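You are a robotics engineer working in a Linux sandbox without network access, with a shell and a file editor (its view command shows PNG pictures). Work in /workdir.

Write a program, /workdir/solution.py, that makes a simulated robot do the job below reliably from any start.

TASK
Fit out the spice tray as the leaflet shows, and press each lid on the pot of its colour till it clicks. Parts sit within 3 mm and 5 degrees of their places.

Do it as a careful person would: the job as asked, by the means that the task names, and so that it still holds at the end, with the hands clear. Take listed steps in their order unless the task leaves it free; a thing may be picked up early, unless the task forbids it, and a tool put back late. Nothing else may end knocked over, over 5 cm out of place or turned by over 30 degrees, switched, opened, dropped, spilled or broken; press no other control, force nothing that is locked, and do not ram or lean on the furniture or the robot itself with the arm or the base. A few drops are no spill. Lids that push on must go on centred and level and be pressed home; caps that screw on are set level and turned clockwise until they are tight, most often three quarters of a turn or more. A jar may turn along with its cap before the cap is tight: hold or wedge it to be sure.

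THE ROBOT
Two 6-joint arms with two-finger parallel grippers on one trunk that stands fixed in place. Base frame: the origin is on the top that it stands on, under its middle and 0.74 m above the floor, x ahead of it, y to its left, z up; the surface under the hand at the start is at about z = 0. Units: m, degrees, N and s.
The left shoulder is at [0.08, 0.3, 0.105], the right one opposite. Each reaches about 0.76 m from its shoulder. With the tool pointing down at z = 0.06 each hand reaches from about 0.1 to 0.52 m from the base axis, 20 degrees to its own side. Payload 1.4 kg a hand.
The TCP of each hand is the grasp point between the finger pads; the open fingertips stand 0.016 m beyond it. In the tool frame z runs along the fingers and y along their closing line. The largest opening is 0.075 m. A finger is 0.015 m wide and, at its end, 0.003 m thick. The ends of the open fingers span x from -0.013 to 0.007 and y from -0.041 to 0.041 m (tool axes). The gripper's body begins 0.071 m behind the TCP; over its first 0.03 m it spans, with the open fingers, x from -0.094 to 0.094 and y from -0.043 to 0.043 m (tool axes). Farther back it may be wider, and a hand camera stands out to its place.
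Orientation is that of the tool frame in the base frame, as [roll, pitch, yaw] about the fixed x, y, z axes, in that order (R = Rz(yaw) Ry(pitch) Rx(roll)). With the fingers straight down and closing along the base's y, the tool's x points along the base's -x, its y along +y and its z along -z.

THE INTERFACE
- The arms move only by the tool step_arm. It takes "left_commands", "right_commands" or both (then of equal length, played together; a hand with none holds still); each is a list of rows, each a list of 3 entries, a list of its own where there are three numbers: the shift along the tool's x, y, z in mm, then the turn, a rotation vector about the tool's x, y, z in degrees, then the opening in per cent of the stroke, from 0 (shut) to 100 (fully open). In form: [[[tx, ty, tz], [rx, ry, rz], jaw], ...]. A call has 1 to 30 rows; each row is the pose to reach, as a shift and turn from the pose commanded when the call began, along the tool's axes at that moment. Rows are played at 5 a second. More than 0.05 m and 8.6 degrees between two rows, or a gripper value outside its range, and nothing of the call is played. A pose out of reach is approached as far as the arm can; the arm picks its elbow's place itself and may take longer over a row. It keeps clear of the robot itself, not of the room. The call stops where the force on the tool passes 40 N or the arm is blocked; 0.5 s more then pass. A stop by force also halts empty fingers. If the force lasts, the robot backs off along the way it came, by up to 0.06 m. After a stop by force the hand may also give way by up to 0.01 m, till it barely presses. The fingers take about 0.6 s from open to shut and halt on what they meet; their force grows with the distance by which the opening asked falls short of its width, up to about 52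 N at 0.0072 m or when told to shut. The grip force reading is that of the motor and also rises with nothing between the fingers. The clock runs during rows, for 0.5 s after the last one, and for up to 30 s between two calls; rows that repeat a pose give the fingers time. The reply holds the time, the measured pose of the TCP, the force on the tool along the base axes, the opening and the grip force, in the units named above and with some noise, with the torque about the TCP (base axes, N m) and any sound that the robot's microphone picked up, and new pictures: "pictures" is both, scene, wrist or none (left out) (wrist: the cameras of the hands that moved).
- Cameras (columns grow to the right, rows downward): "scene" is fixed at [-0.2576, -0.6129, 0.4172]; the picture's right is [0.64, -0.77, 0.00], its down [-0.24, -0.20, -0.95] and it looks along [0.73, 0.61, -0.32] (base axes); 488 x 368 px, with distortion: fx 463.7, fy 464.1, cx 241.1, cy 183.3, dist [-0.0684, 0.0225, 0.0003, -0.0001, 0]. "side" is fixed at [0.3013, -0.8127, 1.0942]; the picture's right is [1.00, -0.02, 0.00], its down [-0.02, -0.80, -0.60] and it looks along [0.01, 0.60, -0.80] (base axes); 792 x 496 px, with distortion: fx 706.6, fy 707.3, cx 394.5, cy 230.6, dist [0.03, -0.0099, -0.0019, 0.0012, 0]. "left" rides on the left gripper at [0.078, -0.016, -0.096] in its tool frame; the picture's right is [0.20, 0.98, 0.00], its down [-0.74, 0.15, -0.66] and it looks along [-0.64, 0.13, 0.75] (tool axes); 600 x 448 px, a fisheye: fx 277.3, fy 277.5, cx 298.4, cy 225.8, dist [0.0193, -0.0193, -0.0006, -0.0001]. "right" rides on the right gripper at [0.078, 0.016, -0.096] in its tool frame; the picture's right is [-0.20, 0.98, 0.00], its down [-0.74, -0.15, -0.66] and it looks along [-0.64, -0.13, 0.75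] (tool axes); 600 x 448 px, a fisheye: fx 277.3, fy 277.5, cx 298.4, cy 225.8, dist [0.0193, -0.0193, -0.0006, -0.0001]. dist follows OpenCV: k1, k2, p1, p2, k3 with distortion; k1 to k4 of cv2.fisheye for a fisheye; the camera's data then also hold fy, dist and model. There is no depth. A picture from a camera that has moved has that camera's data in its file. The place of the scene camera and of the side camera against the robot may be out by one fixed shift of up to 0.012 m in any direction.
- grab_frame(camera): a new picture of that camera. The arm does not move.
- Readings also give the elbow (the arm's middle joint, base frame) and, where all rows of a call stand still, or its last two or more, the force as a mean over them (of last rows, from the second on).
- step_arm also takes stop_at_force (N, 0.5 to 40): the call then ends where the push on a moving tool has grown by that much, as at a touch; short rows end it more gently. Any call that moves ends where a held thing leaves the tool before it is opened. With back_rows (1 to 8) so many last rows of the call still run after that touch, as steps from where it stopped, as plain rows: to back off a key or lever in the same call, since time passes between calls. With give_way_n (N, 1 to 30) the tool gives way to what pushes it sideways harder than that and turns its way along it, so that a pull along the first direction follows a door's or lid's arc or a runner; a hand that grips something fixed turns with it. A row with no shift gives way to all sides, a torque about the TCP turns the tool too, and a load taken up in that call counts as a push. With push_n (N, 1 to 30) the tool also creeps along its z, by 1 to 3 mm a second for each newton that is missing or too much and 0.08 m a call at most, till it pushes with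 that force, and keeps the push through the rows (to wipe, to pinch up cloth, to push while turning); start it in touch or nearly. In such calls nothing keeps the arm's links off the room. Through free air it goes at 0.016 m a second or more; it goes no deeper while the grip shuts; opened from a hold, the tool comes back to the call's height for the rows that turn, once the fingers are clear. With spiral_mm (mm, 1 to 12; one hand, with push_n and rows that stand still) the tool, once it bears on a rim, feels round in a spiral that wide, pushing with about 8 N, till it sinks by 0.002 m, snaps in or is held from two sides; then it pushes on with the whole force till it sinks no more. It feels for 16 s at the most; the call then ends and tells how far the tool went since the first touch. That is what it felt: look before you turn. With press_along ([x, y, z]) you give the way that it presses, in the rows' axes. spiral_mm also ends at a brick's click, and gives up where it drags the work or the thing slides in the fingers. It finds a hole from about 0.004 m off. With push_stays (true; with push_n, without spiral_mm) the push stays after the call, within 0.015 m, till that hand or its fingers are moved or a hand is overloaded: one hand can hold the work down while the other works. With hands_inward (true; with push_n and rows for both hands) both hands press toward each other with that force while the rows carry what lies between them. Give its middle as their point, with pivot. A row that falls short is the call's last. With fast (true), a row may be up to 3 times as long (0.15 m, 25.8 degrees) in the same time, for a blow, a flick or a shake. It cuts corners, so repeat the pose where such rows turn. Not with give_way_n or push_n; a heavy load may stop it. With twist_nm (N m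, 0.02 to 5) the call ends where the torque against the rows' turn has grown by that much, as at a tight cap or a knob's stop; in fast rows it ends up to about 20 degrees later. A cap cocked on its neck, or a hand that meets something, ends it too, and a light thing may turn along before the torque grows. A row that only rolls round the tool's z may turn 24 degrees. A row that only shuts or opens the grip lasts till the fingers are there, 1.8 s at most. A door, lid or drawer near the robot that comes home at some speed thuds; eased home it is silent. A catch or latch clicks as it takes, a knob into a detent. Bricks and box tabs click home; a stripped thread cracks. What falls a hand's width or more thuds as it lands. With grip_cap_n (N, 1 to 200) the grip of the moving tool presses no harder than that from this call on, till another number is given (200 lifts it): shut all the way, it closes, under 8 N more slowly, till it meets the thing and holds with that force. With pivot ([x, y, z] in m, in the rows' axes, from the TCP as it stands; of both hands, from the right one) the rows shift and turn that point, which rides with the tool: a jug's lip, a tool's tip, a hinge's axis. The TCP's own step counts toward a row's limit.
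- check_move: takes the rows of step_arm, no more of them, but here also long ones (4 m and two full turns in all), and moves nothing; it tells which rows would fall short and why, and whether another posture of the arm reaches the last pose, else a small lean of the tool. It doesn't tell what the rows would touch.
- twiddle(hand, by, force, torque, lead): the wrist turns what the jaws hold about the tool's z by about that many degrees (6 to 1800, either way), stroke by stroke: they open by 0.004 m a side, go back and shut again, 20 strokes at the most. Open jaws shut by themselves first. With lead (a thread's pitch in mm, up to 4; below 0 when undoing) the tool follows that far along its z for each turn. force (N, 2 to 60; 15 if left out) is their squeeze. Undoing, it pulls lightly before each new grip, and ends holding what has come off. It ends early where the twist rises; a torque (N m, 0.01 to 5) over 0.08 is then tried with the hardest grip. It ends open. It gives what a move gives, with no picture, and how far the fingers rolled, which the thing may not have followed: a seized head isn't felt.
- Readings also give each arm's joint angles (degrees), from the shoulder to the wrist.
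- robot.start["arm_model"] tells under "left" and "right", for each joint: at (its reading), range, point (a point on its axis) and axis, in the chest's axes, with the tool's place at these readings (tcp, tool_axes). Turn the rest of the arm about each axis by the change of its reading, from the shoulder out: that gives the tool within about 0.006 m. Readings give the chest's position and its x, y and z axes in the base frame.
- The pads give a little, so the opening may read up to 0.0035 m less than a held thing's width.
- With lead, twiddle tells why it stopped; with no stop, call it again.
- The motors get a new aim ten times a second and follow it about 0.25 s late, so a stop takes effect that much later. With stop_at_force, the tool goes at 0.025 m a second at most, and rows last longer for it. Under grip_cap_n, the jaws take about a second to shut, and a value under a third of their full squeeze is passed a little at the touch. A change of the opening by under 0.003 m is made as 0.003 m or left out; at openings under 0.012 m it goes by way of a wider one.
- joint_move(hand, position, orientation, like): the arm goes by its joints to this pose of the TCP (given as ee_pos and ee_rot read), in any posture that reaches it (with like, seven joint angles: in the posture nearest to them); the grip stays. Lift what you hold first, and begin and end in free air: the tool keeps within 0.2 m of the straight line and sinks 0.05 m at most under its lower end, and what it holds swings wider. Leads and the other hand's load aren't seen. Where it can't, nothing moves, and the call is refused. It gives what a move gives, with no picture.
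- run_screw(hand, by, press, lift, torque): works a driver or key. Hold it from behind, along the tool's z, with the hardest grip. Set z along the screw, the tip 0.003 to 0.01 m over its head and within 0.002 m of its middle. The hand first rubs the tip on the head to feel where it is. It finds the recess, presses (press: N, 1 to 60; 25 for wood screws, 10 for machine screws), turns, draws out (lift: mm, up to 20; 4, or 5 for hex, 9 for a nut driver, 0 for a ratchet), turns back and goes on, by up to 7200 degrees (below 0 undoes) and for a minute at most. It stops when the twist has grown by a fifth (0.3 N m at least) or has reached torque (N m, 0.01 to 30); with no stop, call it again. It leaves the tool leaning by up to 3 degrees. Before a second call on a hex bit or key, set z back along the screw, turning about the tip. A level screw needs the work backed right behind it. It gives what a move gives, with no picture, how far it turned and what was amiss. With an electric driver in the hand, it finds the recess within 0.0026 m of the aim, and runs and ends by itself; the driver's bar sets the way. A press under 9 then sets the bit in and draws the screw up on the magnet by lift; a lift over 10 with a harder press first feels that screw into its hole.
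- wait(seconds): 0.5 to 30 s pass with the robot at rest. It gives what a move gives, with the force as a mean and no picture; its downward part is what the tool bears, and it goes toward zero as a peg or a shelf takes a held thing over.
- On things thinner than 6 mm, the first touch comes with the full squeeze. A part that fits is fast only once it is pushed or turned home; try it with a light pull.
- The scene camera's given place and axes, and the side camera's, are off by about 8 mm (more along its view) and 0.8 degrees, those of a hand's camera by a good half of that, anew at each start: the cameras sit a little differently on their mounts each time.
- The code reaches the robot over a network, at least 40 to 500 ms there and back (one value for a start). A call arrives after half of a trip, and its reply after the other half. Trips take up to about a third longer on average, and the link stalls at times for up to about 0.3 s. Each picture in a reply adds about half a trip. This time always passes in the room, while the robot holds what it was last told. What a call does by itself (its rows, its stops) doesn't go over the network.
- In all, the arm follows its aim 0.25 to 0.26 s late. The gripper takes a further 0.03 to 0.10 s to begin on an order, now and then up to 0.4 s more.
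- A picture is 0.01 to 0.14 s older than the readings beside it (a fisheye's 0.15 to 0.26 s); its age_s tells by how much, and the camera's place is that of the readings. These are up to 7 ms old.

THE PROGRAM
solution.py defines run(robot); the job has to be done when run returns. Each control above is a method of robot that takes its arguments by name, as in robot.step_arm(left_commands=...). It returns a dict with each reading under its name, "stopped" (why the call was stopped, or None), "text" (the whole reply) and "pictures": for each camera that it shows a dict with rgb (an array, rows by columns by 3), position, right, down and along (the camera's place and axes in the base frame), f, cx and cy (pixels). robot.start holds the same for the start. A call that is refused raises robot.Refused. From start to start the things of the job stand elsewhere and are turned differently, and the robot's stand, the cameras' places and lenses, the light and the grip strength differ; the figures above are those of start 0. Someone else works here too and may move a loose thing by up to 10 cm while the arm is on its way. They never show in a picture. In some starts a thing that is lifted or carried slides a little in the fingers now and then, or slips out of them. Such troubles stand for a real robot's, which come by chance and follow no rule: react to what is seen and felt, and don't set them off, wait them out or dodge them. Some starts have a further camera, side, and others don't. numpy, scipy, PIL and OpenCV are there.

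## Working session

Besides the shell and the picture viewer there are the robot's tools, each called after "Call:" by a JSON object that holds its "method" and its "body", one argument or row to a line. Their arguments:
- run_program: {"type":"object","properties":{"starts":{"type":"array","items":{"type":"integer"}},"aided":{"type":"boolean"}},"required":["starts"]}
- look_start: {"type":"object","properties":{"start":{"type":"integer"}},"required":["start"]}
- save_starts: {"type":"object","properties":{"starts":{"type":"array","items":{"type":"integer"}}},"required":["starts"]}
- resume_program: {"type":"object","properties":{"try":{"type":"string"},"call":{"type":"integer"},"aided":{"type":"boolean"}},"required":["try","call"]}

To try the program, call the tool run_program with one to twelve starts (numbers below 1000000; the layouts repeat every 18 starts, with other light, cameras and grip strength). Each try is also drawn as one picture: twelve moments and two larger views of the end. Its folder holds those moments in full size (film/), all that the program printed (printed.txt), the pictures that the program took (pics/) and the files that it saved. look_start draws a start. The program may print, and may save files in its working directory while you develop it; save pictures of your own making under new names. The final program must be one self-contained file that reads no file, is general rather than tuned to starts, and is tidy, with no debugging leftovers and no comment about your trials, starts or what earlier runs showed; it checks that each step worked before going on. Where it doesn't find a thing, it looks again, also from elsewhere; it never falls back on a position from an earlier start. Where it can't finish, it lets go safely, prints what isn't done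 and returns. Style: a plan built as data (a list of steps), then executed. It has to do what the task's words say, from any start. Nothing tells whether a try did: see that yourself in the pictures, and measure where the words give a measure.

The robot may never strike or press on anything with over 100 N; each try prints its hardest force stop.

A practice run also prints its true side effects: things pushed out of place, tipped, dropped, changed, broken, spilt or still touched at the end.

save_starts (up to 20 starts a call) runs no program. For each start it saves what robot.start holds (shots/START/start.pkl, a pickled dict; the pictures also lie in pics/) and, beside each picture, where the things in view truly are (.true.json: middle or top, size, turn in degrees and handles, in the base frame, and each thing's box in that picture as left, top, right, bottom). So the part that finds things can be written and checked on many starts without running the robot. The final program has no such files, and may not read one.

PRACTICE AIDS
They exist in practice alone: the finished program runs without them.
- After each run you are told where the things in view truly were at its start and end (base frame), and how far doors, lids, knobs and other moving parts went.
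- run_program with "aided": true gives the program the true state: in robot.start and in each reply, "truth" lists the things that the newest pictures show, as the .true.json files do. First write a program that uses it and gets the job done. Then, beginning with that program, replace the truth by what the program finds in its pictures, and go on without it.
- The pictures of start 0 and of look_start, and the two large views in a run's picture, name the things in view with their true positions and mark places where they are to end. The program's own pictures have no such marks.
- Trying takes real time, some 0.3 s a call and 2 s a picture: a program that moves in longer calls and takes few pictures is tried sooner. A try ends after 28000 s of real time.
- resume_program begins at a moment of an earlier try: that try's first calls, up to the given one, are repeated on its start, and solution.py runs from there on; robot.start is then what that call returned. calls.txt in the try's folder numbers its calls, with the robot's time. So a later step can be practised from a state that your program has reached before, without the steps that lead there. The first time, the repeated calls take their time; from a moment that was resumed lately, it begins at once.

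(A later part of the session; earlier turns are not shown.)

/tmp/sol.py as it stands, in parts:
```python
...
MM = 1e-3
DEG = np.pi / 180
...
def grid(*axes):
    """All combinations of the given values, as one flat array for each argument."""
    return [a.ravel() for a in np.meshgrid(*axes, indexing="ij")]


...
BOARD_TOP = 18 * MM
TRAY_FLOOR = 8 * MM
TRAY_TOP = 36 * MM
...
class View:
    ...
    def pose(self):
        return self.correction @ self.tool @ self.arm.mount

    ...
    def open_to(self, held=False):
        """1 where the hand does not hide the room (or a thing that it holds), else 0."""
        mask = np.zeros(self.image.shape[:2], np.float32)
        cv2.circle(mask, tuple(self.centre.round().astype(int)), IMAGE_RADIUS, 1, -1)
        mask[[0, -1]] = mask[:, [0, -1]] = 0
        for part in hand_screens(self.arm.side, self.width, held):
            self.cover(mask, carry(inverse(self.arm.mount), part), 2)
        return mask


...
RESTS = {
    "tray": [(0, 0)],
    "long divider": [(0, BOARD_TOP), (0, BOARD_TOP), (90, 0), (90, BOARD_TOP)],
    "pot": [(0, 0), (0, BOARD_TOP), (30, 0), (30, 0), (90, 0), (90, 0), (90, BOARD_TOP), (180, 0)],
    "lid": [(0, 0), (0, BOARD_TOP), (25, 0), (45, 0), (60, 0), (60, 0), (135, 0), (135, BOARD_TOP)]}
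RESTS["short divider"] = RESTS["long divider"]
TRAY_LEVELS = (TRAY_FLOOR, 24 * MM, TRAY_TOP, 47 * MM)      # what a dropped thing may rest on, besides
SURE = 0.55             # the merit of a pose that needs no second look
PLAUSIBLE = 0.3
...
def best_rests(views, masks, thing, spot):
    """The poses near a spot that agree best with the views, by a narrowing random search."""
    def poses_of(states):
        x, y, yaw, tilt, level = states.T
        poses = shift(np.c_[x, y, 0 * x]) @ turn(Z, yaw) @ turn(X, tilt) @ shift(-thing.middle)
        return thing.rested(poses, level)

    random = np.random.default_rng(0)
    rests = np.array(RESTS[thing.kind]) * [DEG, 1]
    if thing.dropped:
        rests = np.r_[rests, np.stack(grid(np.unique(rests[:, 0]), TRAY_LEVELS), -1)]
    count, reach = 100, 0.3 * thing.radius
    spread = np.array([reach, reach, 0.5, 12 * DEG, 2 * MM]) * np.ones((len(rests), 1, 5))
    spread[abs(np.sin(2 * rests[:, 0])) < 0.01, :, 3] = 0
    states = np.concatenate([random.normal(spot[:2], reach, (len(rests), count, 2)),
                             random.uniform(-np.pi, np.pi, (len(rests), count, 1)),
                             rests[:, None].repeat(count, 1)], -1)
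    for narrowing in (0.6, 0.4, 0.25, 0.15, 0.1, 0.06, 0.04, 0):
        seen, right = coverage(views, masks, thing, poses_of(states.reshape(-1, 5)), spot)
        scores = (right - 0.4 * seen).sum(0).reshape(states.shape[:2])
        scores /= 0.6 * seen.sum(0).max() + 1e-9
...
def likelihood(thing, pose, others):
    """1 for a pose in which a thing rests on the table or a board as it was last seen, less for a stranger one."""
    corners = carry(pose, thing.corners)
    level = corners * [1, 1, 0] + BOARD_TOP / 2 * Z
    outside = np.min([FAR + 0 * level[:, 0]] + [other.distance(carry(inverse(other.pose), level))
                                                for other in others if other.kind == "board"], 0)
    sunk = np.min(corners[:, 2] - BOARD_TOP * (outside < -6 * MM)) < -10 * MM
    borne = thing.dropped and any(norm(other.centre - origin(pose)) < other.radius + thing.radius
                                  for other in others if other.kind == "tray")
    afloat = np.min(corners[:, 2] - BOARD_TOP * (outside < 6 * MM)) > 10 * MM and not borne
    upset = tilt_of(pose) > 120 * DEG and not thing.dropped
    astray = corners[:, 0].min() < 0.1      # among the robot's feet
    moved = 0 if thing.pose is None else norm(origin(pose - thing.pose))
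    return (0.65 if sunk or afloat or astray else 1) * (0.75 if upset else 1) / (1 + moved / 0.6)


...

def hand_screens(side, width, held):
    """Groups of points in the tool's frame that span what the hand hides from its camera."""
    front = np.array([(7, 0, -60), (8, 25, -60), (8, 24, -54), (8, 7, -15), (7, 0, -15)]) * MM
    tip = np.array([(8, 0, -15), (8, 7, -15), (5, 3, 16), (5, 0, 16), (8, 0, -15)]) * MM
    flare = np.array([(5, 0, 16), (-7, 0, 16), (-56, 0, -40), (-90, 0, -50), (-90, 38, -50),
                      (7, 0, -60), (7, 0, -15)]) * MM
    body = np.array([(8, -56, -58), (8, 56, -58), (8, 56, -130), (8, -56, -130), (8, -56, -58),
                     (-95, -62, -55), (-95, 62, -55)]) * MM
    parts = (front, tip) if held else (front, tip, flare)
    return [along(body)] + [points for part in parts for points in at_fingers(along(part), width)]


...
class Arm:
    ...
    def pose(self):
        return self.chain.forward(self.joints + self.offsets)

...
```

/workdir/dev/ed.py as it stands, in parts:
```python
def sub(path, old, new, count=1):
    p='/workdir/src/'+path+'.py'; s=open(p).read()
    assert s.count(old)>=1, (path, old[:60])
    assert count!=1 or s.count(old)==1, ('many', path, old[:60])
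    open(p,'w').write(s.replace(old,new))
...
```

```bash
cd /workdir && cat src/h_bench.py src/j_plan.py
```

```text
# ---------------------------------------------------------------- knowing where things are

# Stances of an arm (bearing, radius, height, lean, roll): out of the way, and to look round.
PARKING = (25, 0.22, 0.2, 20)
OUTLOOKS = ((25, 0.22, 0.17, 10, -95), (-5, 0.17, 0.17, 8), (0, 0.29, 0.2, 15),
            (-45, 0.25, 0.19, 12))
# Ways to look at a spot from three sides (lean, roll, share of a distance).
GAZES = ((15, 60, 1), (35, 0, 0.9), (15, -60, 1))
WATCHING = (0.24, 0.28, 0.33, 0.38, 0.43)       # distances from which one hand may watch the other
TRAY_SEEN = 0.47        # the share of the tray's edges that a view has to bear out
WIDE_SPANS = (30, 20, 10, 6, 4, 3, 2, 2)
# Ways in which a held part may have slid (along the tool's x and z, in mm) and turned (degrees).
SLIPS = ((0, 0, 0), (0, 6, 0), (0, 0, 12), (0, 0, -12), (7, 3, 0), (-7, 3, 0), (0, 3, 25), (0, 3, -25))


class Bench:
    """The arms, and what is known of the things before them."""

    def __init__(self, robot, parts):
        self.robot, self.tray, self.parts = robot, make_tray(), parts
        self.arms = [Arm(robot, side) for side in ("left", "right")]
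        self.witness = None     # an arm that watches the other at work
        self.fixtures = [make_post(0 * Z, 600)]
        for arm in self.arms:
            self.fixtures += [make_post(arm.chain.base, 140), make_plate(arm.chain.base)]

    def known(self, *excepted):
        return [thing for thing in self.fixtures + [self.tray] + self.parts
                if thing.pose is not None and thing not in excepted]

    def contents(self, *excepted):
        """The tray and the parts in it."""
        return [thing for thing in self.known(*excepted) if thing.placed]

    def nearest_arm(self, spot):
        """The arm nearest to a spot, of those that hold nothing."""
        return min(self.arms, key=lambda arm: (arm.load is not None, norm(spot - arm.chain.base)))

    def fellow(self, arm):
        return next(other for other in self.arms if other is not arm)

    def park(self, arm):
        pose = arm.stance(*PARKING)
        if distance_between(arm.pose, pose) > 40 * MM:
            arm.follow(route_to(arm, pose, arm.opening, self.known(arm.load)))

    def travel(self, arm, pose, opening=None):
        """Bring an arm to a pose over the top of everything, with the other one parked; return the view."""
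        self.witness = None
        self.park(self.fellow(arm))
        return arm.follow(route_to(arm, pose, opening or 0, self.known(arm.load)), opening, look=True)

    def choose_grasp(self, part, *task, limit=BARRED):
        """The best grasp that costs less than a limit and that the robot can reach, or None."""
        self.witness = None
        for _ in range(15):
            grasp = best_grasp(self.arms, part, *task)
            if not grasp or grasp.cost >= limit:
                break
            self.park(self.fellow(grasp.arm))
            tool = grasp.pose @ grasp.hold
            if all(grasp.arm.can_reach(tool @ shift(depth * Z)) for depth in (3 * MM, -HOVER)):
                return grasp
            LOG("veto", grasp.arm.side, grasp.cost)
            part.tried.append((tool, BARRED))
        return None

    def look_round(self, arm):
        return [self.travel(arm, arm.stance(*outlook), 0) for outlook in OUTLOOKS]

    def clear_for(self, arm, poses):
        """At which poses a hand, with its fingers shut, is well clear of everything."""
        points = arm.outline(poses, 0)
        return ((gaps_to(self.known(arm.load), points) > 20 * MM) & (arm.margin(poses) > 4 * DEG)
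                & (points[..., 2].min(-1) > SAFE_HEIGHT))

    def look_at(self, arm, spot, distance, gazes=GAZES):
        """Look at a spot from several sides, from a distance or as near to it as there is room."""
        views, leans = [], np.arange(-30, 60, 3)
        for lean, roll, share in gazes:
            for extra in (0, 0.04, 0.08):
                poses = arm.gazes(spot, leans, roll, share * distance + extra)
                usable = self.clear_for(arm, poses)
                if usable.any():
                    views.append(self.travel(arm, poses[usable][abs(leans - lean)[usable].argmin()], 0))
                    break
        return views

    def post_witness(self, worker, pose):
        """Bring the worker's fellow, if there is room, to where it sees the face of a divider at a pose.

        A hand's own camera sees a divider that it holds end-on, and cannot tell its height and slant.
        """
        arm = self.fellow(worker)
        spot = origin(pose) + 35 * MM * Z
        poses = np.concatenate([arm.gazes(spot, np.arange(0, 60, 4), roll, distance)
                                for roll, distance in zip(*grid(range(-60, 61, 20), WATCHING))])
        poses = poses[self.clear_for(arm, poses)]
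        sights = origin(poses @ arm.mount) - spot
        busy = worker.outline(worker.pose, worker.width)
        for option in poses[np.argsort(-abs(sights @ pose[:3, 1]) / norm(sights) ** 2)]:
            if norm(arm.outline(option, 0)[:, None] - busy).min() > 70 * MM:
                arm.follow(route_to(arm, option, 0, self.known()), 0)
                self.witness = arm
                break

    def testimony(self):
        """The witness's view, shifted so that it shows the tray just where that is known to be."""
        if not self.witness:
            raise Setback("there is no place from which to watch")
        view = self.witness.glance()
        pose, support = self.fit_tray(view, self.tray.pose)
        note("witness", self.tray, view, pose, support)
        if support < TRAY_SEEN:
            raise Setback("the tray is not clearly seen")
        view.correction = self.tray.pose @ inverse(pose)
        return view

    def tour(self, arm):
        """Look round and then at the tray; return the views and where the tray seems to be."""
        views = self.look_round(arm)
        guess, merit = search(views[-1:], self.tray, self.fixtures)
        if merit < PLAUSIBLE:
            guess, merit = search(views, self.tray, self.fixtures)
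        if guess is None:
            raise Setback("the tray is not in sight")
        guess = nearest_spin(self.tray, guess, turn(Z, -45 * DEG))
        return views + self.look_at(arm, origin(guess) + TRAY_TOP / 2 * Z, 0.255), guess

    def sight_tray(self, views, guess):
        """The sightings of the tray in the last views of a tour."""
        fits = [(view, *fit([view], self.tray, guess, (15, 15, 10, 3, 3, 3), (), WIDE_SPANS))
                for view in views[-4:]]
        sightings = [(view, inverse(view.pose) @ pose) for view, pose, support in fits if support > 0.5]
        if len(sightings) < 2:
            raise Setback("the tray is not clearly seen")
        return sightings

    def survey(self):
        """Calibrate the cameras and the arms, and find everything."""
        for arm in self.arms:
            arm.offsets = np.zeros(6)
            calibrate_camera(arm, self.robot.start["pictures"][arm.side])
        tours, guesses = zip(*map(self.tour, self.arms[::-1]))
        for _ in range(3):
            pose, misfit = calibrate_joints(self.arms, sum(map(self.sight_tray, tours, guesses), []))
            guesses = pose, pose
        if misfit > 3:
            raise Setback("the sightings of the tray do not agree")
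        again, support = self.fit_tray(self.travel(self.arms[1], tours[0][-1].tool), pose)
        LOG("again", distance_between(again, pose) / MM, support)
        if support < TRAY_SEEN or distance_between(again, pose) > 8 * MM:
            raise Setback("the tray has been moved meanwhile")
        self.tray.pose, self.tray.merit = pose, SURE
        self.fixtures += find_leaflet(tours[0] + tours[1]) + find_box(tours[0])
        self.fixtures += [find_board(views, depth, self.known()) for views, depth in zip(tours, (200, 280))]
        self.take_stock(tours[0] + tours[1])

    def take_stock(self, views):
        """Find anew all parts that are not yet in their places, the clearest ones first."""
        loose = [part for part in self.parts if not part.placed]
        for part in loose:
            part.pose, part.merit = None, part.round - (part.colour == "black") / 2
        for bar in (SURE, 0):
            for part in sorted(loose, key=lambda part: -part.merit):
                if part.pose is None:
                    pose, part.merit = search(views, part, self.known(part))
                    part.pose = pose if part.merit > bar else None
                    note("stock", part, views[0], part.pose, part.merit)

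    def find(self, part):
        """Look for a part round where it was last seen, and failing that everywhere."""
        for attempt in range(3):
            views, pose, merit = [], None, 0
            if part.pose is not None:
                spot = part.centre * [1, 1, 0] + 25 * MM * Z
                views = self.look_at(self.nearest_arm(spot), spot, 0.15 + part.radius)
            if views:
                pose, merit = search(views, part, self.known(part))
                note("find", part, views[0], pose, merit)
            if merit > (PLAUSIBLE if part.round else 1.5 * PLAUSIBLE):
                part.pose, part.merit = pose, max(merit, SURE)
                if norm(part.centre - spot) < (0.15 if merit > SURE else 0.05):
                    return
            elif merit > PLAUSIBLE / 2 and norm(origin(pose) - spot) > 0.04 and not attempt:
                part.pose = pose
            else:
                self.take_stock(views + [view for arm in self.arms for view in self.look_round(arm)])
                if part.merit > SURE:
                    return
        raise Setback(f"the {part.name} is not in sight")

    def find_tray(self):
        """Look for the tray round where it was last seen."""
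        arm, centre = self.nearest_arm(self.tray.centre), self.tray.centre
        views = self.look_at(arm, centre, 0.3)
        if not any(self.confirm_tray(view) for view in views):
            spots = list(origin(scattered(shift(centre), 0.07)))
            pose, merit = search(views, self.tray, self.fixtures, spots)
            note("find", self.tray, views[0], pose, merit)
            if pose is None or not any(self.confirm_tray(view, nearest_spin(self.tray, pose, self.tray.pose))
                                       for view in views):
                raise Setback("the tray is not in sight")

    def confirm(self, part, view):
        """Refine a resting part's pose in a close view; tell whether it is still there."""
        if part.placed:
            return self.confirm_tray(view) and self.confirm_placed(part, view)
        others, masks = self.known(part), [view.masks[False]]
        tilting = 1 if abs(np.sin(2 * tilt_of(part.pose))) < 0.15 else 5
        pose, support = refit([view], part, scattered(part.pose, 4 * MM), (5, 5, 2, tilting, tilting, 4), others)
        merit = merit_of([view], masks, part, pose, others)
        if merit < 1.5 * PLAUSIBLE:
            pose, merit = polish(pose, merit, [view], masks, part, others)
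        note("confirm", part, view, pose, support, merit)
        there = merit > PLAUSIBLE or support > 0.52
        part.pose, part.merit = (pose, SURE) if there else (part.pose, 0)
        return there

    def fit_tray(self, view, guess):
        level = shift(origin(guess) * [1, 1, 0]) @ turn(Z, heading(guess[:3, 0]))
        guesses = np.r_[scattered(level, 4 * MM), scattered(level, 12 * MM)[1:]]
        return refit([view], self.tray, guesses, (5, 5, 2, 0.6, 0.6, 2), self.known(self.tray))

    def confirm_tray(self, view, guess=None):
        """Refine the tray's pose, and with it those of the parts in it."""
        if view.arm.load:
            view.arm.load.pose = view.tool @ view.arm.grip
        pose, self.tray.merit = self.fit_tray(view, self.tray.pose if guess is None else guess)
        note("tray", self.tray, view, pose, self.tray.merit)
        if self.tray.merit >= TRAY_SEEN:
            motion = pose @ inverse(self.tray.pose)
            for thing in self.contents(view.arm.load):
                thing.pose = motion @ thing.pose
        return self.tray.merit >= TRAY_SEEN

    def confirm_placed(self, part, view):
        """Refine where a round part stands in the tray, at the height that it has there."""
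        pose, support = refit([view], part, scattered(part.pose, 2 * MM), (2, 2, 0.1, 0.1, 0.1, 0.1),
                              self.known(part), self.tray.pose)
        note("placed", part, view, pose, support)
        there = support > 0.33 and norm(origin(pose - part.pose)) < 8 * MM
        part.pose = pose if there else part.pose
        return there

    def confirm_load(self, view, *more):
        """See how the held part lies between the pads; it counts as moved only on clear evidence."""
        arm, part, views = view.arm, view.arm.load, [view, *more]
        if not arm.holds():
            return False
        pose, others = view.tool @ between_pads(part, arm.grip), self.contents(part)
        support = fit(views, part, pose, [0.01] * 6, others, (2,))[1]
        if support < 0.9:
            guesses = [view.tool @ shift([x * MM, 0, z * MM]) @ turn(Y, pitch * DEG, PINCH)
                       @ inverse(view.tool) @ pose for x, z, pitch in SLIPS]
            moved, backing = refit(views, part, guesses, (3, 0.15, 3, 0.1, 5, 0.1), others, view.tool)
            leap = norm(carry(moved, part.corners) - carry(pose, part.corners)).max()
            if backing > support + (0.02 if more else 0.05 + leap / (60 * MM)):
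                pose, support = moved, backing
        note("load", part, view, pose, support)
        if support > 0.3:
            arm.grip, part.pose = inverse(view.tool) @ pose, pose
        return support > 0.3


def between_pads(part, grip):
    """A part's pose in the tool's frame, centred and squared as the flat pads hold it."""
    axis = grip[:3, 2 if part.round else abs(grip[1, :3]).argmax()]
    squared = unit(axis * ([1, 0, 1] if part.round else Y))
    hinge = unit(np.cross(axis, squared))
    axes = turn(hinge, angle_about(hinge, axis, squared))[:3, :3] @ grip[:3, :3]
    return frame(axes, origin(grip @ shift(part.middle)) * [1, 0, 1]) @ shift(-part.middle)


def note(*details):
    pass


# ---------------------------------------------------------------- the job

TRIES = 9


@dataclass
class Step:
    skill: callable
    part: Thing
    place: np.ndarray       # the part's pose in the tray's frame
    base: Thing = None      # the pot that a lid goes on


def make_plan():
    """The steps of the leaflet, in its order."""
    dividers = [Step(slot, make_divider("long divider"), shift(TRAY_FLOOR * Z))]
    dividers += [Step(slot, make_divider("short divider"),
                      shift([x * CELL_PITCH, 0, TRAY_FLOOR]) @ turn(Z, 90 * DEG)) for x in (0.5, -0.5)]
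    pots = [Step(stand, make_pot(colour), shift([x * CELL_PITCH, y * CELL_PITCH, TRAY_FLOOR]))
            for colour, y, x in zip(COLOURS, *grid((0.5, -0.5), (1, 0, -1)))]
    lids = [Step(cap, make_lid(pot.part.colour), pot.place @ shift((POT_HEIGHT - PLUG_DEPTH) * Z), pot.part)
            for pot in pots]
    dividers = [step for divider in dividers for step in (divider, replace(divider, skill=tamp))]
    return dividers + pots + lids + [replace(lid, skill=trim) for lid in lids]


def persist(bench, action, *arguments):
    """Do an action; after a setback, recover and do it again.  Tell whether it got done."""
    for attempt in range(TRIES):
        try:
            if attempt:
                recover(bench, afresh=attempt % 3 == 0)
            action(bench, *arguments)
            return True
        except (Setback, bench.robot.Refused) as setback:
            print(f"setback: {setback}")
            LOG("SETBACK", setback)
    return False


def run(robot):
    plan = make_plan()
    bench = Bench(robot, list(dict.fromkeys(step.part for step in plan)))
    if persist(bench, Bench.survey):
        MARK(bench, plan)
        while plan and persist(bench, plan[0].skill, plan[0]):
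            plan.pop(0)
            MARK(bench, plan)
    undone = ", ".join(f"{step.skill.__name__} the {step.part.name}" for step in plan)
    print(f"not done: {undone}" if plan else "all steps are done")
    persist(bench, withdraw)
```

```bash
cd /workdir && cat src/i_skills.py
```

```text
# ---------------------------------------------------------------- moving parts

DIRECT_COST = 12        # the cost above which a part is first stood up on a free spot


def lift(arm):
    """Raise the hand straight up, or else back it off along its fingers; return the view."""
    pose = shift(HOVER * Z) @ arm.pose
    if arm.margin(pose) < 0:
        pose = arm.pose @ shift(-HOVER * Z)
    return arm.go(pose, look=True)


def approach(bench, grasp):
    """Bring the open hand to just short of a grasp; return the view from there."""
    return bench.travel(grasp.arm, grasp.pose @ grasp.hold @ shift(-HOVER * Z), grasp.opening)


def grip(bench, part, grasp, view):
    """Go on to shut the fingers on a part, steering by the camera."""
    arm, pose = grasp.arm, grasp.pose
    for height in (15 * MM, 0):
        if not bench.confirm(part, view):
            raise Setback(f"the {part.name} is not where it was")
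        pose = nearest_spin(part, part.pose, pose)
        change = to_step(inverse(grasp.pose) @ pose)
        if norm(change[:3]) > 18 * MM or norm(change[3:]) > 12 * DEG:
            raise Setback(f"the {part.name} lies otherwise than it seemed")
        if height:
            view = arm.go(pose @ grasp.hold @ shift(-height * Z), look=True)
    arm.settle(pose @ grasp.hold, 1.5 * MM, PINCH)
    if distance_between(arm.pose, pose @ grasp.hold) > 7 * MM:
        raise Setback(f"the hand does not get to the {part.name}")
    if by_edges(part, grasp.width):
        press(arm, pose @ grasp.hold, 3, 0.1)
    part.merit = 0
    shut(part, grasp, pose)


def shut(part, grasp, pose):
    """Shut the fingers on a part that is at a pose."""
    arm = grasp.arm
    arm.load, arm.grip, arm.span = part, between_pads(part, inverse(arm.pose) @ pose), grasp.width
    arm.squeeze(0)
    LOG("grasp miss", md(to_step(arm.grip @ grasp.hold)), "width", arm.width, arm.read("grip_force"))
    if not arm.holds():
        release(arm)
        raise Setback(f"the fingers missed the {part.name}")


def by_edges(part, width):
    return not part.round and width > 10 * MM


def take(bench, part, grasp):
    """Pick a part up; return the arm that holds it."""
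    part.tried.append((grasp.pose @ grasp.hold, 8))
    grip(bench, part, grasp, approach(bench, grasp))
    if not bench.confirm_load(lift(grasp.arm)):
        raise Setback(f"the {part.name} is not in the hand")
    return grasp.arm


def release(arm):
    arm.squeeze(release_width(max(arm.span, arm.width)))
    arm.load.pose = arm.pose @ arm.grip
    arm.load = None


def surroundings(bench, part):
    """The things that the hand has to come close to in the tray, and all the others."""
    close = [bench.tray] + [other for other in bench.parts if other.placed and not other.round]
    return close, bench.known(part, *close)


def goals_of(bench, step):
    poses = bench.tray.pose @ step.place @ spins(step.part, 36)
    return poses, np.zeros(len(poses))


def set_aside(bench, arm):
    """Put the held part down on a free spot, as nearly upright as the hold allows."""
    part, others = arm.load, bench.known(arm.load)
    goals = resting_goals(bench.arms, part, others)
    (cost,), (goal,) = best_puts(arm, part, inverse(arm.grip)[None], arm.span, goals, [], others)
    LOG("aside", cost, origin(goal) / MM, tilt_of(goal) / DEG)
    if cost == np.inf:
        raise Setback(f"there is no way to put the {part.name} down")
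    if not bench.confirm_load(bench.travel(arm, shift(HOVER * Z) @ goal @ inverse(arm.grip))) and not arm.holds():
        raise Setback(f"the {part.name} has slipped")
    arm.go(goal @ inverse(arm.grip), pace=0.3)
    arm.go(arm.loaded(arm.target, -1.5 * Z, part.centre), gain=0, pace=0.3)
    release(arm)
    arm.go(arm.pose @ shift(-HOVER * Z), opening=STROKE)
    part.merit = 0 if part.round else SURE


def shove(bench, part):
    """Push a part that is hemmed in out into the open; tell whether there was a way to."""
    cost, pose, way, arm = min(((*best_shove(arm, part, bench.known(part)), arm) for arm in bench.arms),
                               key=lambda plan: plan[0])
    LOG("shove", arm.side, cost, origin(pose) / MM, way / MM)
    if cost < np.inf:
        bench.travel(arm, shift(HOVER * Z) @ pose, 0)
        arm.settle(pose, 2 * MM, FINGERTIP)
        part.pose, part.merit = shift(way / 2) @ part.pose, 0
        arm.go(shift(way) @ pose, pace=0.15)
        lift(arm)
    return cost < np.inf


def hand_over(bench, giver):
    """Pass a divider that is held by its edges to the other hand; return that arm."""
    part, taker = giver.load, bench.fellow(giver)
    grasp = best_handover(giver, taker)
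    LOG("handover", grasp.cost, origin(grasp.pose) / MM)
    if grasp.cost == np.inf or not bench.confirm_load(bench.travel(giver, grasp.pose @ inverse(giver.grip))):
        raise Setback(f"the {part.name} cannot be handed over")
    tool = part.pose @ grasp.hold
    try:
        taker.follow(route_to(taker, tool @ shift(-2 * HOVER * Z), grasp.opening, bench.known(part)), grasp.opening)
        taker.settle(tool @ shift(-HOVER * Z), 1 * MM, PINCH)
        taker.settle(tool, 1.5 * MM, PINCH)
        shut(part, grasp, part.pose)
        release(giver)
        giver.go(giver.pose @ shift(-2 * HOVER * Z), pace=0.5)
    finally:
        view = taker.go(taker.pose @ shift(-HOVER * Z), look=True, pace=0.5)
    if not bench.confirm_load(view):
        raise Setback(f"the {part.name} is not in the hand")
    return taker


def fetch(bench, step):
    """Get a part into a hand that can bring it to its place; stand it elsewhere first if need be."""
    part = step.part
    for _ in range(4):
        if part.merit < SURE:
            bench.find(part)
        close, others = surroundings(bench, part)
        grasp = bench.choose_grasp(part, goals_of(bench, step), close, others, True, limit=DIRECT_COST)
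        LOG("plan", part.name, grasp and (grasp.arm.side, round(grasp.cost, 1)))
        if grasp:
            return take(bench, part, grasp)
        task = part, resting_goals(bench.arms, part, close + others), [], close + others, False
        detour = bench.choose_grasp(*task)
        if not detour and part.round and part.tried and shove(bench, part):
            continue
        detour = detour or bench.choose_grasp(*task, 8 * MM)
        LOG("detour", part.name, detour and (detour.arm.side, round(detour.cost, 1), detour.width, detour.opening))
        if not detour:
            break
        arm = take(bench, part, detour)
        if by_edges(part, arm.span):
            return arm
        set_aside(bench, arm)
    part.merit = 0
    raise Setback(f"the {part.name} cannot be grasped")


def bring(bench, step):
    """Hold a part over its place; return the arm and the place, turned as suits the hold."""
    arm = next((arm for arm in bench.arms if arm.load is step.part), None) or fetch(bench, step)
    if by_edges(step.part, arm.span):
        arm = hand_over(bench, arm)
    (cost,), (goal,) = best_puts(arm, step.part, inverse(arm.grip)[None], arm.span,
                                 goals_of(bench, step), *surroundings(bench, step.part))
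    LOG("put", cost)
    if cost == np.inf:
        set_aside(bench, arm)
        raise Setback(f"the {step.part.name} is not held as it has to be")
    place = inverse(bench.tray.pose) @ goal
    measure(bench, bench.travel(arm, shift((HOVER + 5 * MM) * Z) @ goal @ inverse(arm.grip)), place)
    return arm, place


def check_tray(bench, view):
    if not bench.confirm_tray(view):
        raise Setback("the tray is not where it was")


def measure(bench, view, place):
    """The pose of the held part against its place, from views that show both."""
    check_tray(bench, view)
    if not bench.confirm_load(view, *[bench.testimony()] if bench.witness else []):
        raise Setback(f"the {view.arm.load.name} has slipped")
    miss = inverse(bench.tray.pose @ place) @ view.arm.load.pose
    LOG("measure", md(to_step(miss)), "F", view.arm.read("contact_force"))
    return miss


def over(bench, arm, place, height):
    """The tool's pose that has the held part at a height over its place."""
    return bench.tray.pose @ place @ shift(height * Z) @ inverse(arm.grip)


def steer(bench, arm, place, height):
    """Move the held part to a height over its place; return the view from there."""
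    view = arm.go(over(bench, arm, place, height), look=True, pace=0.3)
    measure(bench, view, place)
    return view


def align(bench, arm, place, height, tolerance):
    """Hold the part still at a height over its place, as the camera shows it."""
    for _ in range(4):
        arm.settle(over(bench, arm, place, height), 0.7 * tolerance, origin(arm.grip))
        miss = origin(measure(bench, arm.look(), place)) - height * Z
        if norm(miss * [1, 1, 0.5]) < tolerance:
            break


def press(arm, pose, force, pace=0.2):
    """Push the held part straight down with a force; the pose is the tool's where it comes to bear."""
    arm.go(arm.loaded(pose, -force * Z, origin(pose @ shift(PINCH))), gain=0, pace=pace)
    LOG("press", force, arm.read("contact_force"), "snap" in arm.reply["text"], md(to_step(inverse(pose) @ arm.pose)))


def leave(bench, arm, place):
    """Let the held part go at its place, and return the view from above it."""
    part = arm.load
    arm.ease()
    release(arm)
    view = lift(arm)
    part.pose = bench.tray.pose @ place
    return view


def miss_of(bench, part, view, place):
    """How far a part that stands in the tray is from its place, in the tray's axes."""
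    check_tray(bench, view)
    part.pose = bench.tray.pose @ beside(bench, part, place)
    if not bench.confirm_placed(part, view):
        raise Setback(f"the {part.name} is not seen in its place")
    miss = origin(beside(bench, part, place) - place)
    LOG("MISS", part.name, miss / MM, view.arm.read("contact_force"))
    return miss


def beside(bench, part, place):
    """A place in the tray, shifted level to where a part is."""
    return shift(origin(inverse(bench.tray.pose) @ part.pose - place) * [1, 1, 0]) @ place


# ---------------------------------------------------------------- dividers

CREEP = 0.03
RIM = TRAY_TOP - TRAY_FLOOR
FLUSH = 2.2 * MM        # how far an end of a divider may stand proud


def ends_of(divider):
    """The lower corners of a divider: the one near the hand's camera, and the far one."""
    return divider.corners[:, 0].max() * np.array([-X, X])


def thread(bench, arm, place):
    """Slide the held divider's far end into its groove, then swing the near end into its own."""
    ends = ends_of(arm.load)

    def slanted(ahead, far, near, sway=0.0, swing=0.0):
        """The tool's pose with the lower corners so far over the rim (all in mm)."""
        corner = shift(ends[1] + RIM * Z + np.array([ahead, sway, far]) * MM)
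        angles = np.arcsin(np.array([-swing, near - far]) * MM / norm(2 * ends[1]))
        return (bench.tray.pose @ place @ corner @ turn(Z, angles[0]) @ turn(Y, angles[1])
                @ shift(ends[0]) @ inverse(arm.grip))

    def move(*poses, gain=0.0, pace=2 * CREEP):
        """Move, and return how far the near and the far corner are from their grooves' mouths (mm)."""
        miss = measure(bench, arm.go(*poses, look=True, gain=gain, pace=pace), place)
        near, far = (carry(miss, ends) - ends - RIM * Z) / MM
        far[0] -= far[2] * miss[0, 2]
        LOG("CORNERS near", near, "far", far)
        return near, far

    near, far = move(slanted(-10, 8, 28), gain=1, pace=0.3)
    sway, swing = 7, 0
    for _ in range(18):
        if far[2] > -2 or far[0] > 2.5:         # the far end is not down inside the tray
            arm.go(shift(8 * MM * Z) @ arm.target, slanted(-10, 8, 28), gain=0, pace=0.3)
            near, far = move(slanted(-10, -7, 15), gain=1, pace=0.3)
            swing = 0
        elif far[0] < -5.5:                     # it has not reached the wall
            near, far = move(slanted(2, -7, 15), gain=0.7)
        elif far[0] < -2:                       # it bears on the wall beside the groove
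            sway = min(sway + 3, 22)
            near, far = move(slanted(2, -7, 15, -np.sign(far[1]) * sway), slanted(2, -7, 15), pace=CREEP)
        elif near[2] > 7:                       # it is in, and the near end is still high
            near, far = move(slanted(5, -8, 3), pace=0.3)
        elif near[2] > -2.5:                    # the near end hovers over the rim or bears on it
            swing = np.clip(swing - near[1] - 3 * np.sign(near[1]) * (near[2] < 1), -10, 10)
            near, far = move(slanted(5, -13, -5, 0, swing))
        else:
            arm.go(slanted(0, -12, -12), gain=0, pace=0.1)
            return
    raise Setback(f"the {arm.load.name} does not find its grooves")


def slot(bench, step):
    """Set a divider into its grooves and slide it down."""
    if step.part.placed:
        return
    arm, place = bring(bench, step)
    bench.post_witness(arm, bench.tray.pose @ place)
    thread(bench, arm, place)
    step.part.placed = True
    for force in (2, 3, 5):
        press(arm, over(bench, arm, place, 0), force, 0.1)
        if carry(measure(bench, arm.look(), place), ends_of(step.part))[:, 2].max() < FLUSH:
            break
        arm.go(*scattered(arm.target, 8 * MM)[::-1], gain=0, pace=0.2)
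    leave(bench, arm, place)


def poke(bench, part, spot):
    """Press with shut fingers on a part's upper edge, at a pose given in the tray's frame."""
    tools = (spot @ spins(part, 2)[:, None] @ turn(Y, np.arange(-30, 31, 10) * DEG)
             @ FINGERS_DOWN @ shift(-FINGERTIP)).reshape(1, -1, 4, 4)
    plans = [(arm, *best_poses(arm, bench.tray.pose @ shift(4 * MM * Z) @ tools, HOVER * Z, 0,
                               *surroundings(bench, part))) for arm in bench.arms]
    arm, _, (choice,) = min(plans, key=score_of)
    tool = tools[0, choice]
    check_tray(bench, bench.travel(arm, bench.tray.pose @ shift(HOVER * Z) @ tool, 0))
    arm.settle(bench.tray.pose @ shift(5 * MM * Z) @ tool, 1 * MM, FINGERTIP)
    press(arm, bench.tray.pose @ tool, 8, 0.1)
    arm.ease()
    lift(arm)
    return arm


def tamp(bench, step):
    """See from the side that a divider is fully down, and press on its higher end till it is."""
    part, worker = step.part, bench.arms[0]
    for _ in range(8):
        home = bench.tray.pose @ step.place
        if not bench.witness:
            bench.park(worker)
            bench.post_witness(worker, home)
        pose, support = refit([bench.testimony()], part, home @ shift(np.outer((0, 5, 12, 20), MM * Z)),
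                              (0.3, 0.1, 4, 0.1, 3, 0.1), bench.known(part), home)
        heights = carry(inverse(home) @ pose, ends_of(part))[:, 2]
        LOG("HEIGHTS", heights / MM, support)
        if support < 0.3:
            raise Setback(f"the {part.name} is not seen in its grooves")
        if heights.max() < FLUSH:
            part.pose = home
            return
        share = np.clip((heights[1] - heights[0]) / (4 * MM), -0.6, 0.6)
        worker = poke(bench, part, inverse(bench.tray.pose) @ pose @ shift(share * ends_of(part)[1] + RIM * Z))
    raise Setback(f"the {part.name} does not go fully down")


# ---------------------------------------------------------------- pots and lids

PLAY = 5.8 * MM         # how far from the middle of its cell a pot can stand
# Where to try a lid, from its seeming seat.  The camera judges worst along its line of sight, x.
NUDGES = np.array([0 * X, 3 * X, 5 * X, -3 * X, 2.5 * Y, -2.5 * Y]) * MM


def inspect(bench, step):
    """Look from several sides whether a pot that was let go stands in its cell."""
    pot = step.part
    pot.pose = bench.tray.pose @ beside(bench, pot, step.place)
    views = bench.look_at(bench.nearest_arm(pot.centre), pot.centre, 0.18)
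    if not any(bench.confirm_tray(view) and bench.confirm_placed(pot, view) for view in views):
        pot.placed = False
        raise Setback(f"the {pot.name} does not stand in its cell")


def stand(bench, step):
    """Lower a pot into the middle of its cell."""
    pot = step.part
    if pot.placed:
        return inspect(bench, step)
    arm, place = bring(bench, step)
    align(bench, arm, place, RIM + 4 * MM, 1.5 * MM)
    arm.settle(over(bench, arm, place, 3 * MM), 1 * MM, origin(arm.grip), gain=0)
    if distance_between(arm.pose, over(bench, arm, place, 3 * MM)) > 10 * MM:
        raise Setback(f"the {pot.name} is caught on the rim of its cell")
    pot.placed = True
    arm.go(shift(-4 * MM * Z) @ arm.target, gain=0, pace=0.2)
    miss_of(bench, pot, leave(bench, arm, place), place)


def centre(bench, arm, place, home):
    """Let the pot bear on the floor, held by its lid, and shift it till it stands in the middle of its cell."""
    lid = arm.load
    for _ in range(5):
        press(arm, home, 2)
        view = arm.look()
        if not 1.1 * MM < norm(miss_of(bench, lid, view, place)) < PLAY:
            break
        arm.grip = inverse(view.tool) @ lid.pose
        arm.ease()
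        arm.settle(over(bench, arm, place, 2 * MM), 0.8 * MM, origin(arm.grip), gain=0)
        home = shift(-2 * MM * Z) @ arm.target


def clicks(bench, arm, pot, home):
    """Press the held lid home and tell whether it is fast: it was heard to click, or the pot comes up with it."""
    for force in (21, 26):
        press(arm, home, force)
        if "snap" in arm.reply["text"]:
            return True
    view = arm.go(home, shift(12 * MM * Z) @ home, look=True, gain=0, pace=0.3)
    measure(bench, view, np.eye(4))
    hanging, standing = (
        refit([view], pot, [pose], (1, 1, 1, 1, 1, 1), bench.known(pot))[1]
        for pose in (arm.load.pose @ shift((PLUG_DEPTH - POT_HEIGHT) * Z), pot.pose))
    arm.go(home, gain=0, pace=0.2)
    return hanging > standing


def cap(bench, step):
    """Set a lid on its pot and press it till it clicks; as long as it lands on the rim, try beside."""
    lid, pot = step.part, step.base
    if lid.placed:
        return
    arm, place = bring(bench, step)
    bench.confirm_placed(pot, steer(bench, arm, place, 28 * MM))    # in some holds the lid hides it
    seat = beside(bench, pot, place)
    steer(bench, arm, seat, 16 * MM)
    for nudge in NUDGES:
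        align(bench, arm, seat @ shift(nudge), PLUG_DEPTH + 3 * MM, 1.2 * MM)
        home = shift(-(PLUG_DEPTH + 3 * MM) * Z) @ arm.target
        press(arm, home, 2, 0.1)
        if abs(measure(bench, arm.look(), seat)[2, 3]) < 3.2 * MM and clicks(bench, arm, pot, home):
            break
        arm.go(shift(12 * MM * Z) @ home, gain=0, pace=0.3)
    else:
        raise Setback(f"the {lid.name} does not go on its pot")
    lid.placed, pot.pose = True, bench.tray.pose @ shift((PLUG_DEPTH - POT_HEIGHT) * Z) @ place
    centre(bench, arm, place, home)
    leave(bench, arm, place)


def trim(bench, step):
    """See that a capped pot stands in the middle of its cell, and shift it there if it does not."""
    lid = step.part
    grasp = bench.choose_grasp(lid, goals_of(bench, step), *surroundings(bench, lid), True)
    if not grasp:
        raise Setback(f"the {lid.name} cannot be reached")
    arm, view = grasp.arm, approach(bench, grasp)
    place = nearest_spin(lid, step.place, inverse(bench.tray.pose) @ grasp.pose)
    for tolerance in (1.4 * MM, 1.8 * MM, 2.2 * MM):
        if norm(miss_of(bench, lid, view, place)) < tolerance:
            return
        grip(bench, lid, grasp, view)
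        centre(bench, arm, place, arm.target)
        view = leave(bench, arm, place)
    raise Setback(f"the {step.base.name} is not in the middle of its cell")


# ---------------------------------------------------------------- setbacks

def recover(bench, afresh):
    """Get the hands up and clear, note a part that has left them as lost, and see to the tray.

    Afresh, a held part is put down, so that it is taken with a new hold.
    """
    bench.witness = None
    for arm in bench.arms:
        arm.ease()
        if arm.load:
            arm.squeeze(0)
            arm.load.dropped = arm.width < 1.5 * MM
            if arm.load.dropped or arm.load.placed:
                release(arm)
        view = lift(arm) if origin(arm.pose)[2] < 0.1 else arm.look()
        if arm.load and (not bench.confirm_load(view) or afresh):
            set_aside(bench, arm)
    if bench.tray.pose is not None and bench.tray.merit < TRAY_SEEN:
        bench.find_tray()


def withdraw(bench):
    """Put down what the hands still hold, and park them."""
    for arm in bench.arms:
        if arm.load:
            set_aside(bench, arm)
        bench.park(arm)
```

```bash
cd /workdir && cp -r src src_bak10 && cat build.py dev/x_full.py dev/devtail.py dev/ed.py && python -c "import pyflakes" ; awk 'length>110{print FILENAME": "FNR": "length}' src/*.py
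```

```text
import sys,glob
def source(): return ''.join(open(f).read() for f in sorted(glob.glob('/workdir/src/*.py'))).rstrip()+'\n'
if __name__=='__main__':
    s=source(); open('/workdir/dev/sol.py','w').write(s)
    if len(sys.argv)>1:
        s+=open('/workdir/dev/devtail.py').read()+open(sys.argv[1]).read()
    open('/workdir/solution.py','w').write(s); print(s.count('\n'),'lines')



# ======== development only ========
import pickle as _pickle, time as _time, os as _os, types as _types, glob as _glob
np.set_printoptions(precision=2, suppress=True, linewidth=200)
class _Proxy:
    def __init__(s, robot):
        s._r = robot; s.start = robot.start; s.Refused = robot.Refused; s.n = 0
        s.f = open('log.pk', 'wb'); _pickle.dump(('start', {}, robot.start), s.f)
        s.last = robot.start; DEV['robot'] = s
    def __getattr__(s, name):
        def call(**kw):
            r = getattr(s._r, name)(**kw); s.n += 1; s.last = r
            _pickle.dump((name, kw, r), s.f); s.f.flush()
            if r.get('truth'): TRUTH.update({(t['name'] if t['name'] != 'short divider' else t['name'] + str(i)): t for i, t in enumerate(r['truth'])})
            return r
        return call
TRUTH = {}; DEV = {}
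class _P(_pickle.Pickler):
    def persistent_id(s, o):
        if isinstance(o, _Proxy): return ('robot',)
        if isinstance(o, (type, _types.FunctionType)) and globals().get(o.__name__) is o: return ('g', o.__name__)
        if isinstance(o, View): return ('none',)
        if isinstance(o, dict) and 'pictures' in o and 'clock' in o and o['pictures']: return ('v', {k: v for k, v in o.items() if k != 'pictures'})
class _U(_pickle.Unpickler):
    def persistent_load(s, p): return DEV.get('robot') if p[0] == 'robot' else globals()[p[1]] if p[0] == 'g' else p[1] if p[0] == 'v' else None
def checkpoint(tag, state):
    n = DEV['robot'].n
    with open('ck_%s_%d.pk' % (tag, n), 'wb') as f: _P(f).dump((n, state))
    LOG('checkpoint', tag)
def restore(run, tag):
    f = sorted(_glob.glob('/workdir/runs/%s*/ck_%s_*.pk' % (run, tag)))[0]
    n, state = _U(open(f, 'rb')).load()
    if DEV.get('robot'): DEV['robot'].n = n
    b = state[0]
    if not hasattr(b, 'witness'):
        b.witness = None
        st = _pickle.load(open(_glob.glob('/workdir/runs/%s*/log.pk' % run)[0], 'rb'))[2]
        for a in b.arms: a.chain = Chain(st, a.side)
    for t in b.fixtures + b.parts + [b.tray]:
        t.dropped = getattr(t, 'dropped', False); t.placed = t.placed or t.kind == 'tray'
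        t.tried = [x for x in getattr(t, 'tried', []) if isinstance(x, tuple)]
    for t in b.parts + [b.tray]:
        new = make_tray() if t.kind == 'tray' else make_pot(t.colour) if t.kind == 'pot' else make_lid(t.colour) if t.kind == 'lid' else make_divider(t.kind)
        for k, v in new.__dict__.items():
            if k not in ('pose', 'merit', 'placed', 'tried') or k not in t.__dict__: setattr(t, k, v)
    for t in b.fixtures:
        for so in t.solids: so.blunt = False
    for a in b.arms: a.fell_short = False
    return state
def md(s): return np.r_[s[:3] / MM, s[3:] / DEG]
def LOG(*a):
    r = DEV['robot']
    with open('dev.txt', 'a') as f: print('[%d t%.0f]' % (r.n, r.last.get('clock', 0)), *a, file=f)
def overlay(v, items, scale=2, box=None, g=.75):
    a = (255 * (np.clip(v.image, 0, 255) / 255) ** g).astype(np.uint8); x0, y0, x1, y1 = box or (0, 0, 600, 448)
    x0 = max(0, x0); y0 = max(0, y0)
    a = cv2.resize(a[y0:y1, x0:x1], None, fx=scale, fy=scale, interpolation=cv2.INTER_CUBIC)
    for th, pose, oth in items:
        p, _, _ = visible_edges(v, th, pose, oth)
        for u in v.project(carry(inverse(v.pose) @ pose, p)) if len(p) else ():
            c = (int(round((u[0] - x0 + .5) * scale - .5)), int(round((u[1] - y0 + .5) * scale - .5))); cv2.circle(a, c, 1 if scale > 2 else 0, (0, 255, 255), -1)
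    return a
def note(what, thing, view, pose, *scores):
    if 'robot' not in DEV: return
    if what in ('stock', 'find'):
        if what == 'stock' and pose is None: return
        LOG(what, thing.name, None if pose is None else (origin(pose @ shift(thing.middle)) / MM).round(0), None if pose is None else 'tilt %.0f' % (tilt_of(pose) / DEG), np.array(scores)); return
    before = view.tool @ view.arm.grip if what == 'load' else thing.pose
    anchor = frame(view.tool[:3, :3] if what == 'load' else np.eye(3), origin(before @ shift(thing.middle)))
    LOG(what, thing.name, view.arm.side[0], 'moved', md(to_step(inverse(anchor) @ pose @ inverse(before) @ anchor)).round(1), 'z %.1f tilt %.1f' % (pose[2, 3] / MM, tilt_of(pose) / DEG), np.array(scores))
    with open('fits.pk', 'ab') as f: _pickle.dump((DEV['robot'].n, what, thing.name, view.arm.side, view.pose, view.tool, before, pose, scores), f)
def MARK(bench, plan):
    if 'robot' in DEV: checkpoint('s%d' % (24 - len(plan)), (bench, plan))
def carry_on(robot, run, k, stop=99):
    robot = _Proxy(robot); bench, plan = restore(run, 's%d' % k); plan = plan[-(24 - k):]
    MARK(bench, plan)
    while plan and 24 - len(plan) < stop and persist(bench, plan[0].skill, plan[0]):
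        plan.pop(0); MARK(bench, plan)
    persist(bench, withdraw)
def old_plan(bench, k):
    plan = make_plan(); parts = list(dict.fromkeys(s.part for s in plan)); m = dict(zip(parts, bench.parts))
    return [replace(s, part=m[s.part], base=m.get(s.base)) for s in plan][k:]
def go_on(robot, run, tag, k, stop=99):
    robot = _Proxy(robot); bench, _ = restore(run, tag); plan = old_plan(bench, k)
    MARK(bench, plan)
    while plan and 24 - len(plan) < stop and persist(bench, plan[0].skill, plan[0]):
        plan.pop(0); MARK(bench, plan)
    persist(bench, withdraw)
_run = run
def run(robot): _run(_Proxy(robot))
def sub(path, old, new, count=1):
    p='/workdir/src/'+path+'.py'; s=open(p).read()
    assert s.count(old)>=1, (path, old[:60])
    assert count!=1 or s.count(old)==1, ('many', path, old[:60])
    open(p,'w').write(s.replace(old,new))
def between(path, a, b, new):
    p='/workdir/src/'+path+'.py'; s=open(p).read(); i=s.index(a); j=s.index(b,i) if b else len(s)
    open(p,'w').write(s[:i]+new+s[j:])
src/d_search.py: 105: 115
src/d_search.py: 146: 111
src/d_search.py: 214: 112
src/e_arm.py: 57: 112
src/e_arm.py: 161: 113
src/g_planning.py: 180: 111
src/h_bench.py: 211: 113
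src/i_skills.py: 89: 114
src/i_skills.py: 121: 116
src/i_skills.py: 150: 115
src/i_skills.py: 216: 118
src/i_skills.py: 349: 111
src/i_skills.py: 386: 112
src/i_skills.py: 400: 114Traceback (most recent call last):
  File "<string>", line 1, in <module>
    import pyflakes
ModuleNotFoundError: No module named 'pyflakes'
```

```bash
cd /workdir && cat > /tmp/e.py <<'EOF'
import sys; sys.path.insert(0,'/workdir/dev')
from ed import *
sub('d_search','''TRAY_LEVELS = (TRAY_FLOOR, 24 * MM, TRAY_TOP, 47 * MM)      # what a dropped thing may rest on, besides
''','''# A dropped thing may also lean on something, or rest at these heights in or on the tray.
LEANING = [(55, 0), (55, BOARD_TOP)]
TRAY_LEVELS = (TRAY_FLOOR, 24 * MM, TRAY_TOP, 47 * MM)
''')
sub('d_search','''    rests = np.array(RESTS[thing.kind]) * [DEG, 1]
    if thing.dropped:
        rests = np.r_[rests, np.stack(grid(np.unique(rests[:, 0]), TRAY_LEVELS), -1)]
''','''    rests = np.array(RESTS[thing.kind])
    if thing.dropped:
        rests = np.r_[rests, LEANING, np.stack(grid(np.unique(rests[:, 0]), TRAY_LEVELS), -1)]
    rests = rests * [DEG, 1]
''')
sub('d_search','''    """1 for a pose in which a thing rests on the table or a board as it was last seen, less for a stranger one."""''','''    """1 if a thing rests on the table or a board where it was last seen; less for a stranger pose."""''')
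sub('e_arm','def hand_screens(side, width, held):','def hand_screens(width, held):')
sub('c_vision','hand_screens(self.arm.side, self.width, held)','hand_screens(self.width, held)')
EOF
python /tmp/e.py && python build.py dev/x_full.py
```

```text
2305 lines
```

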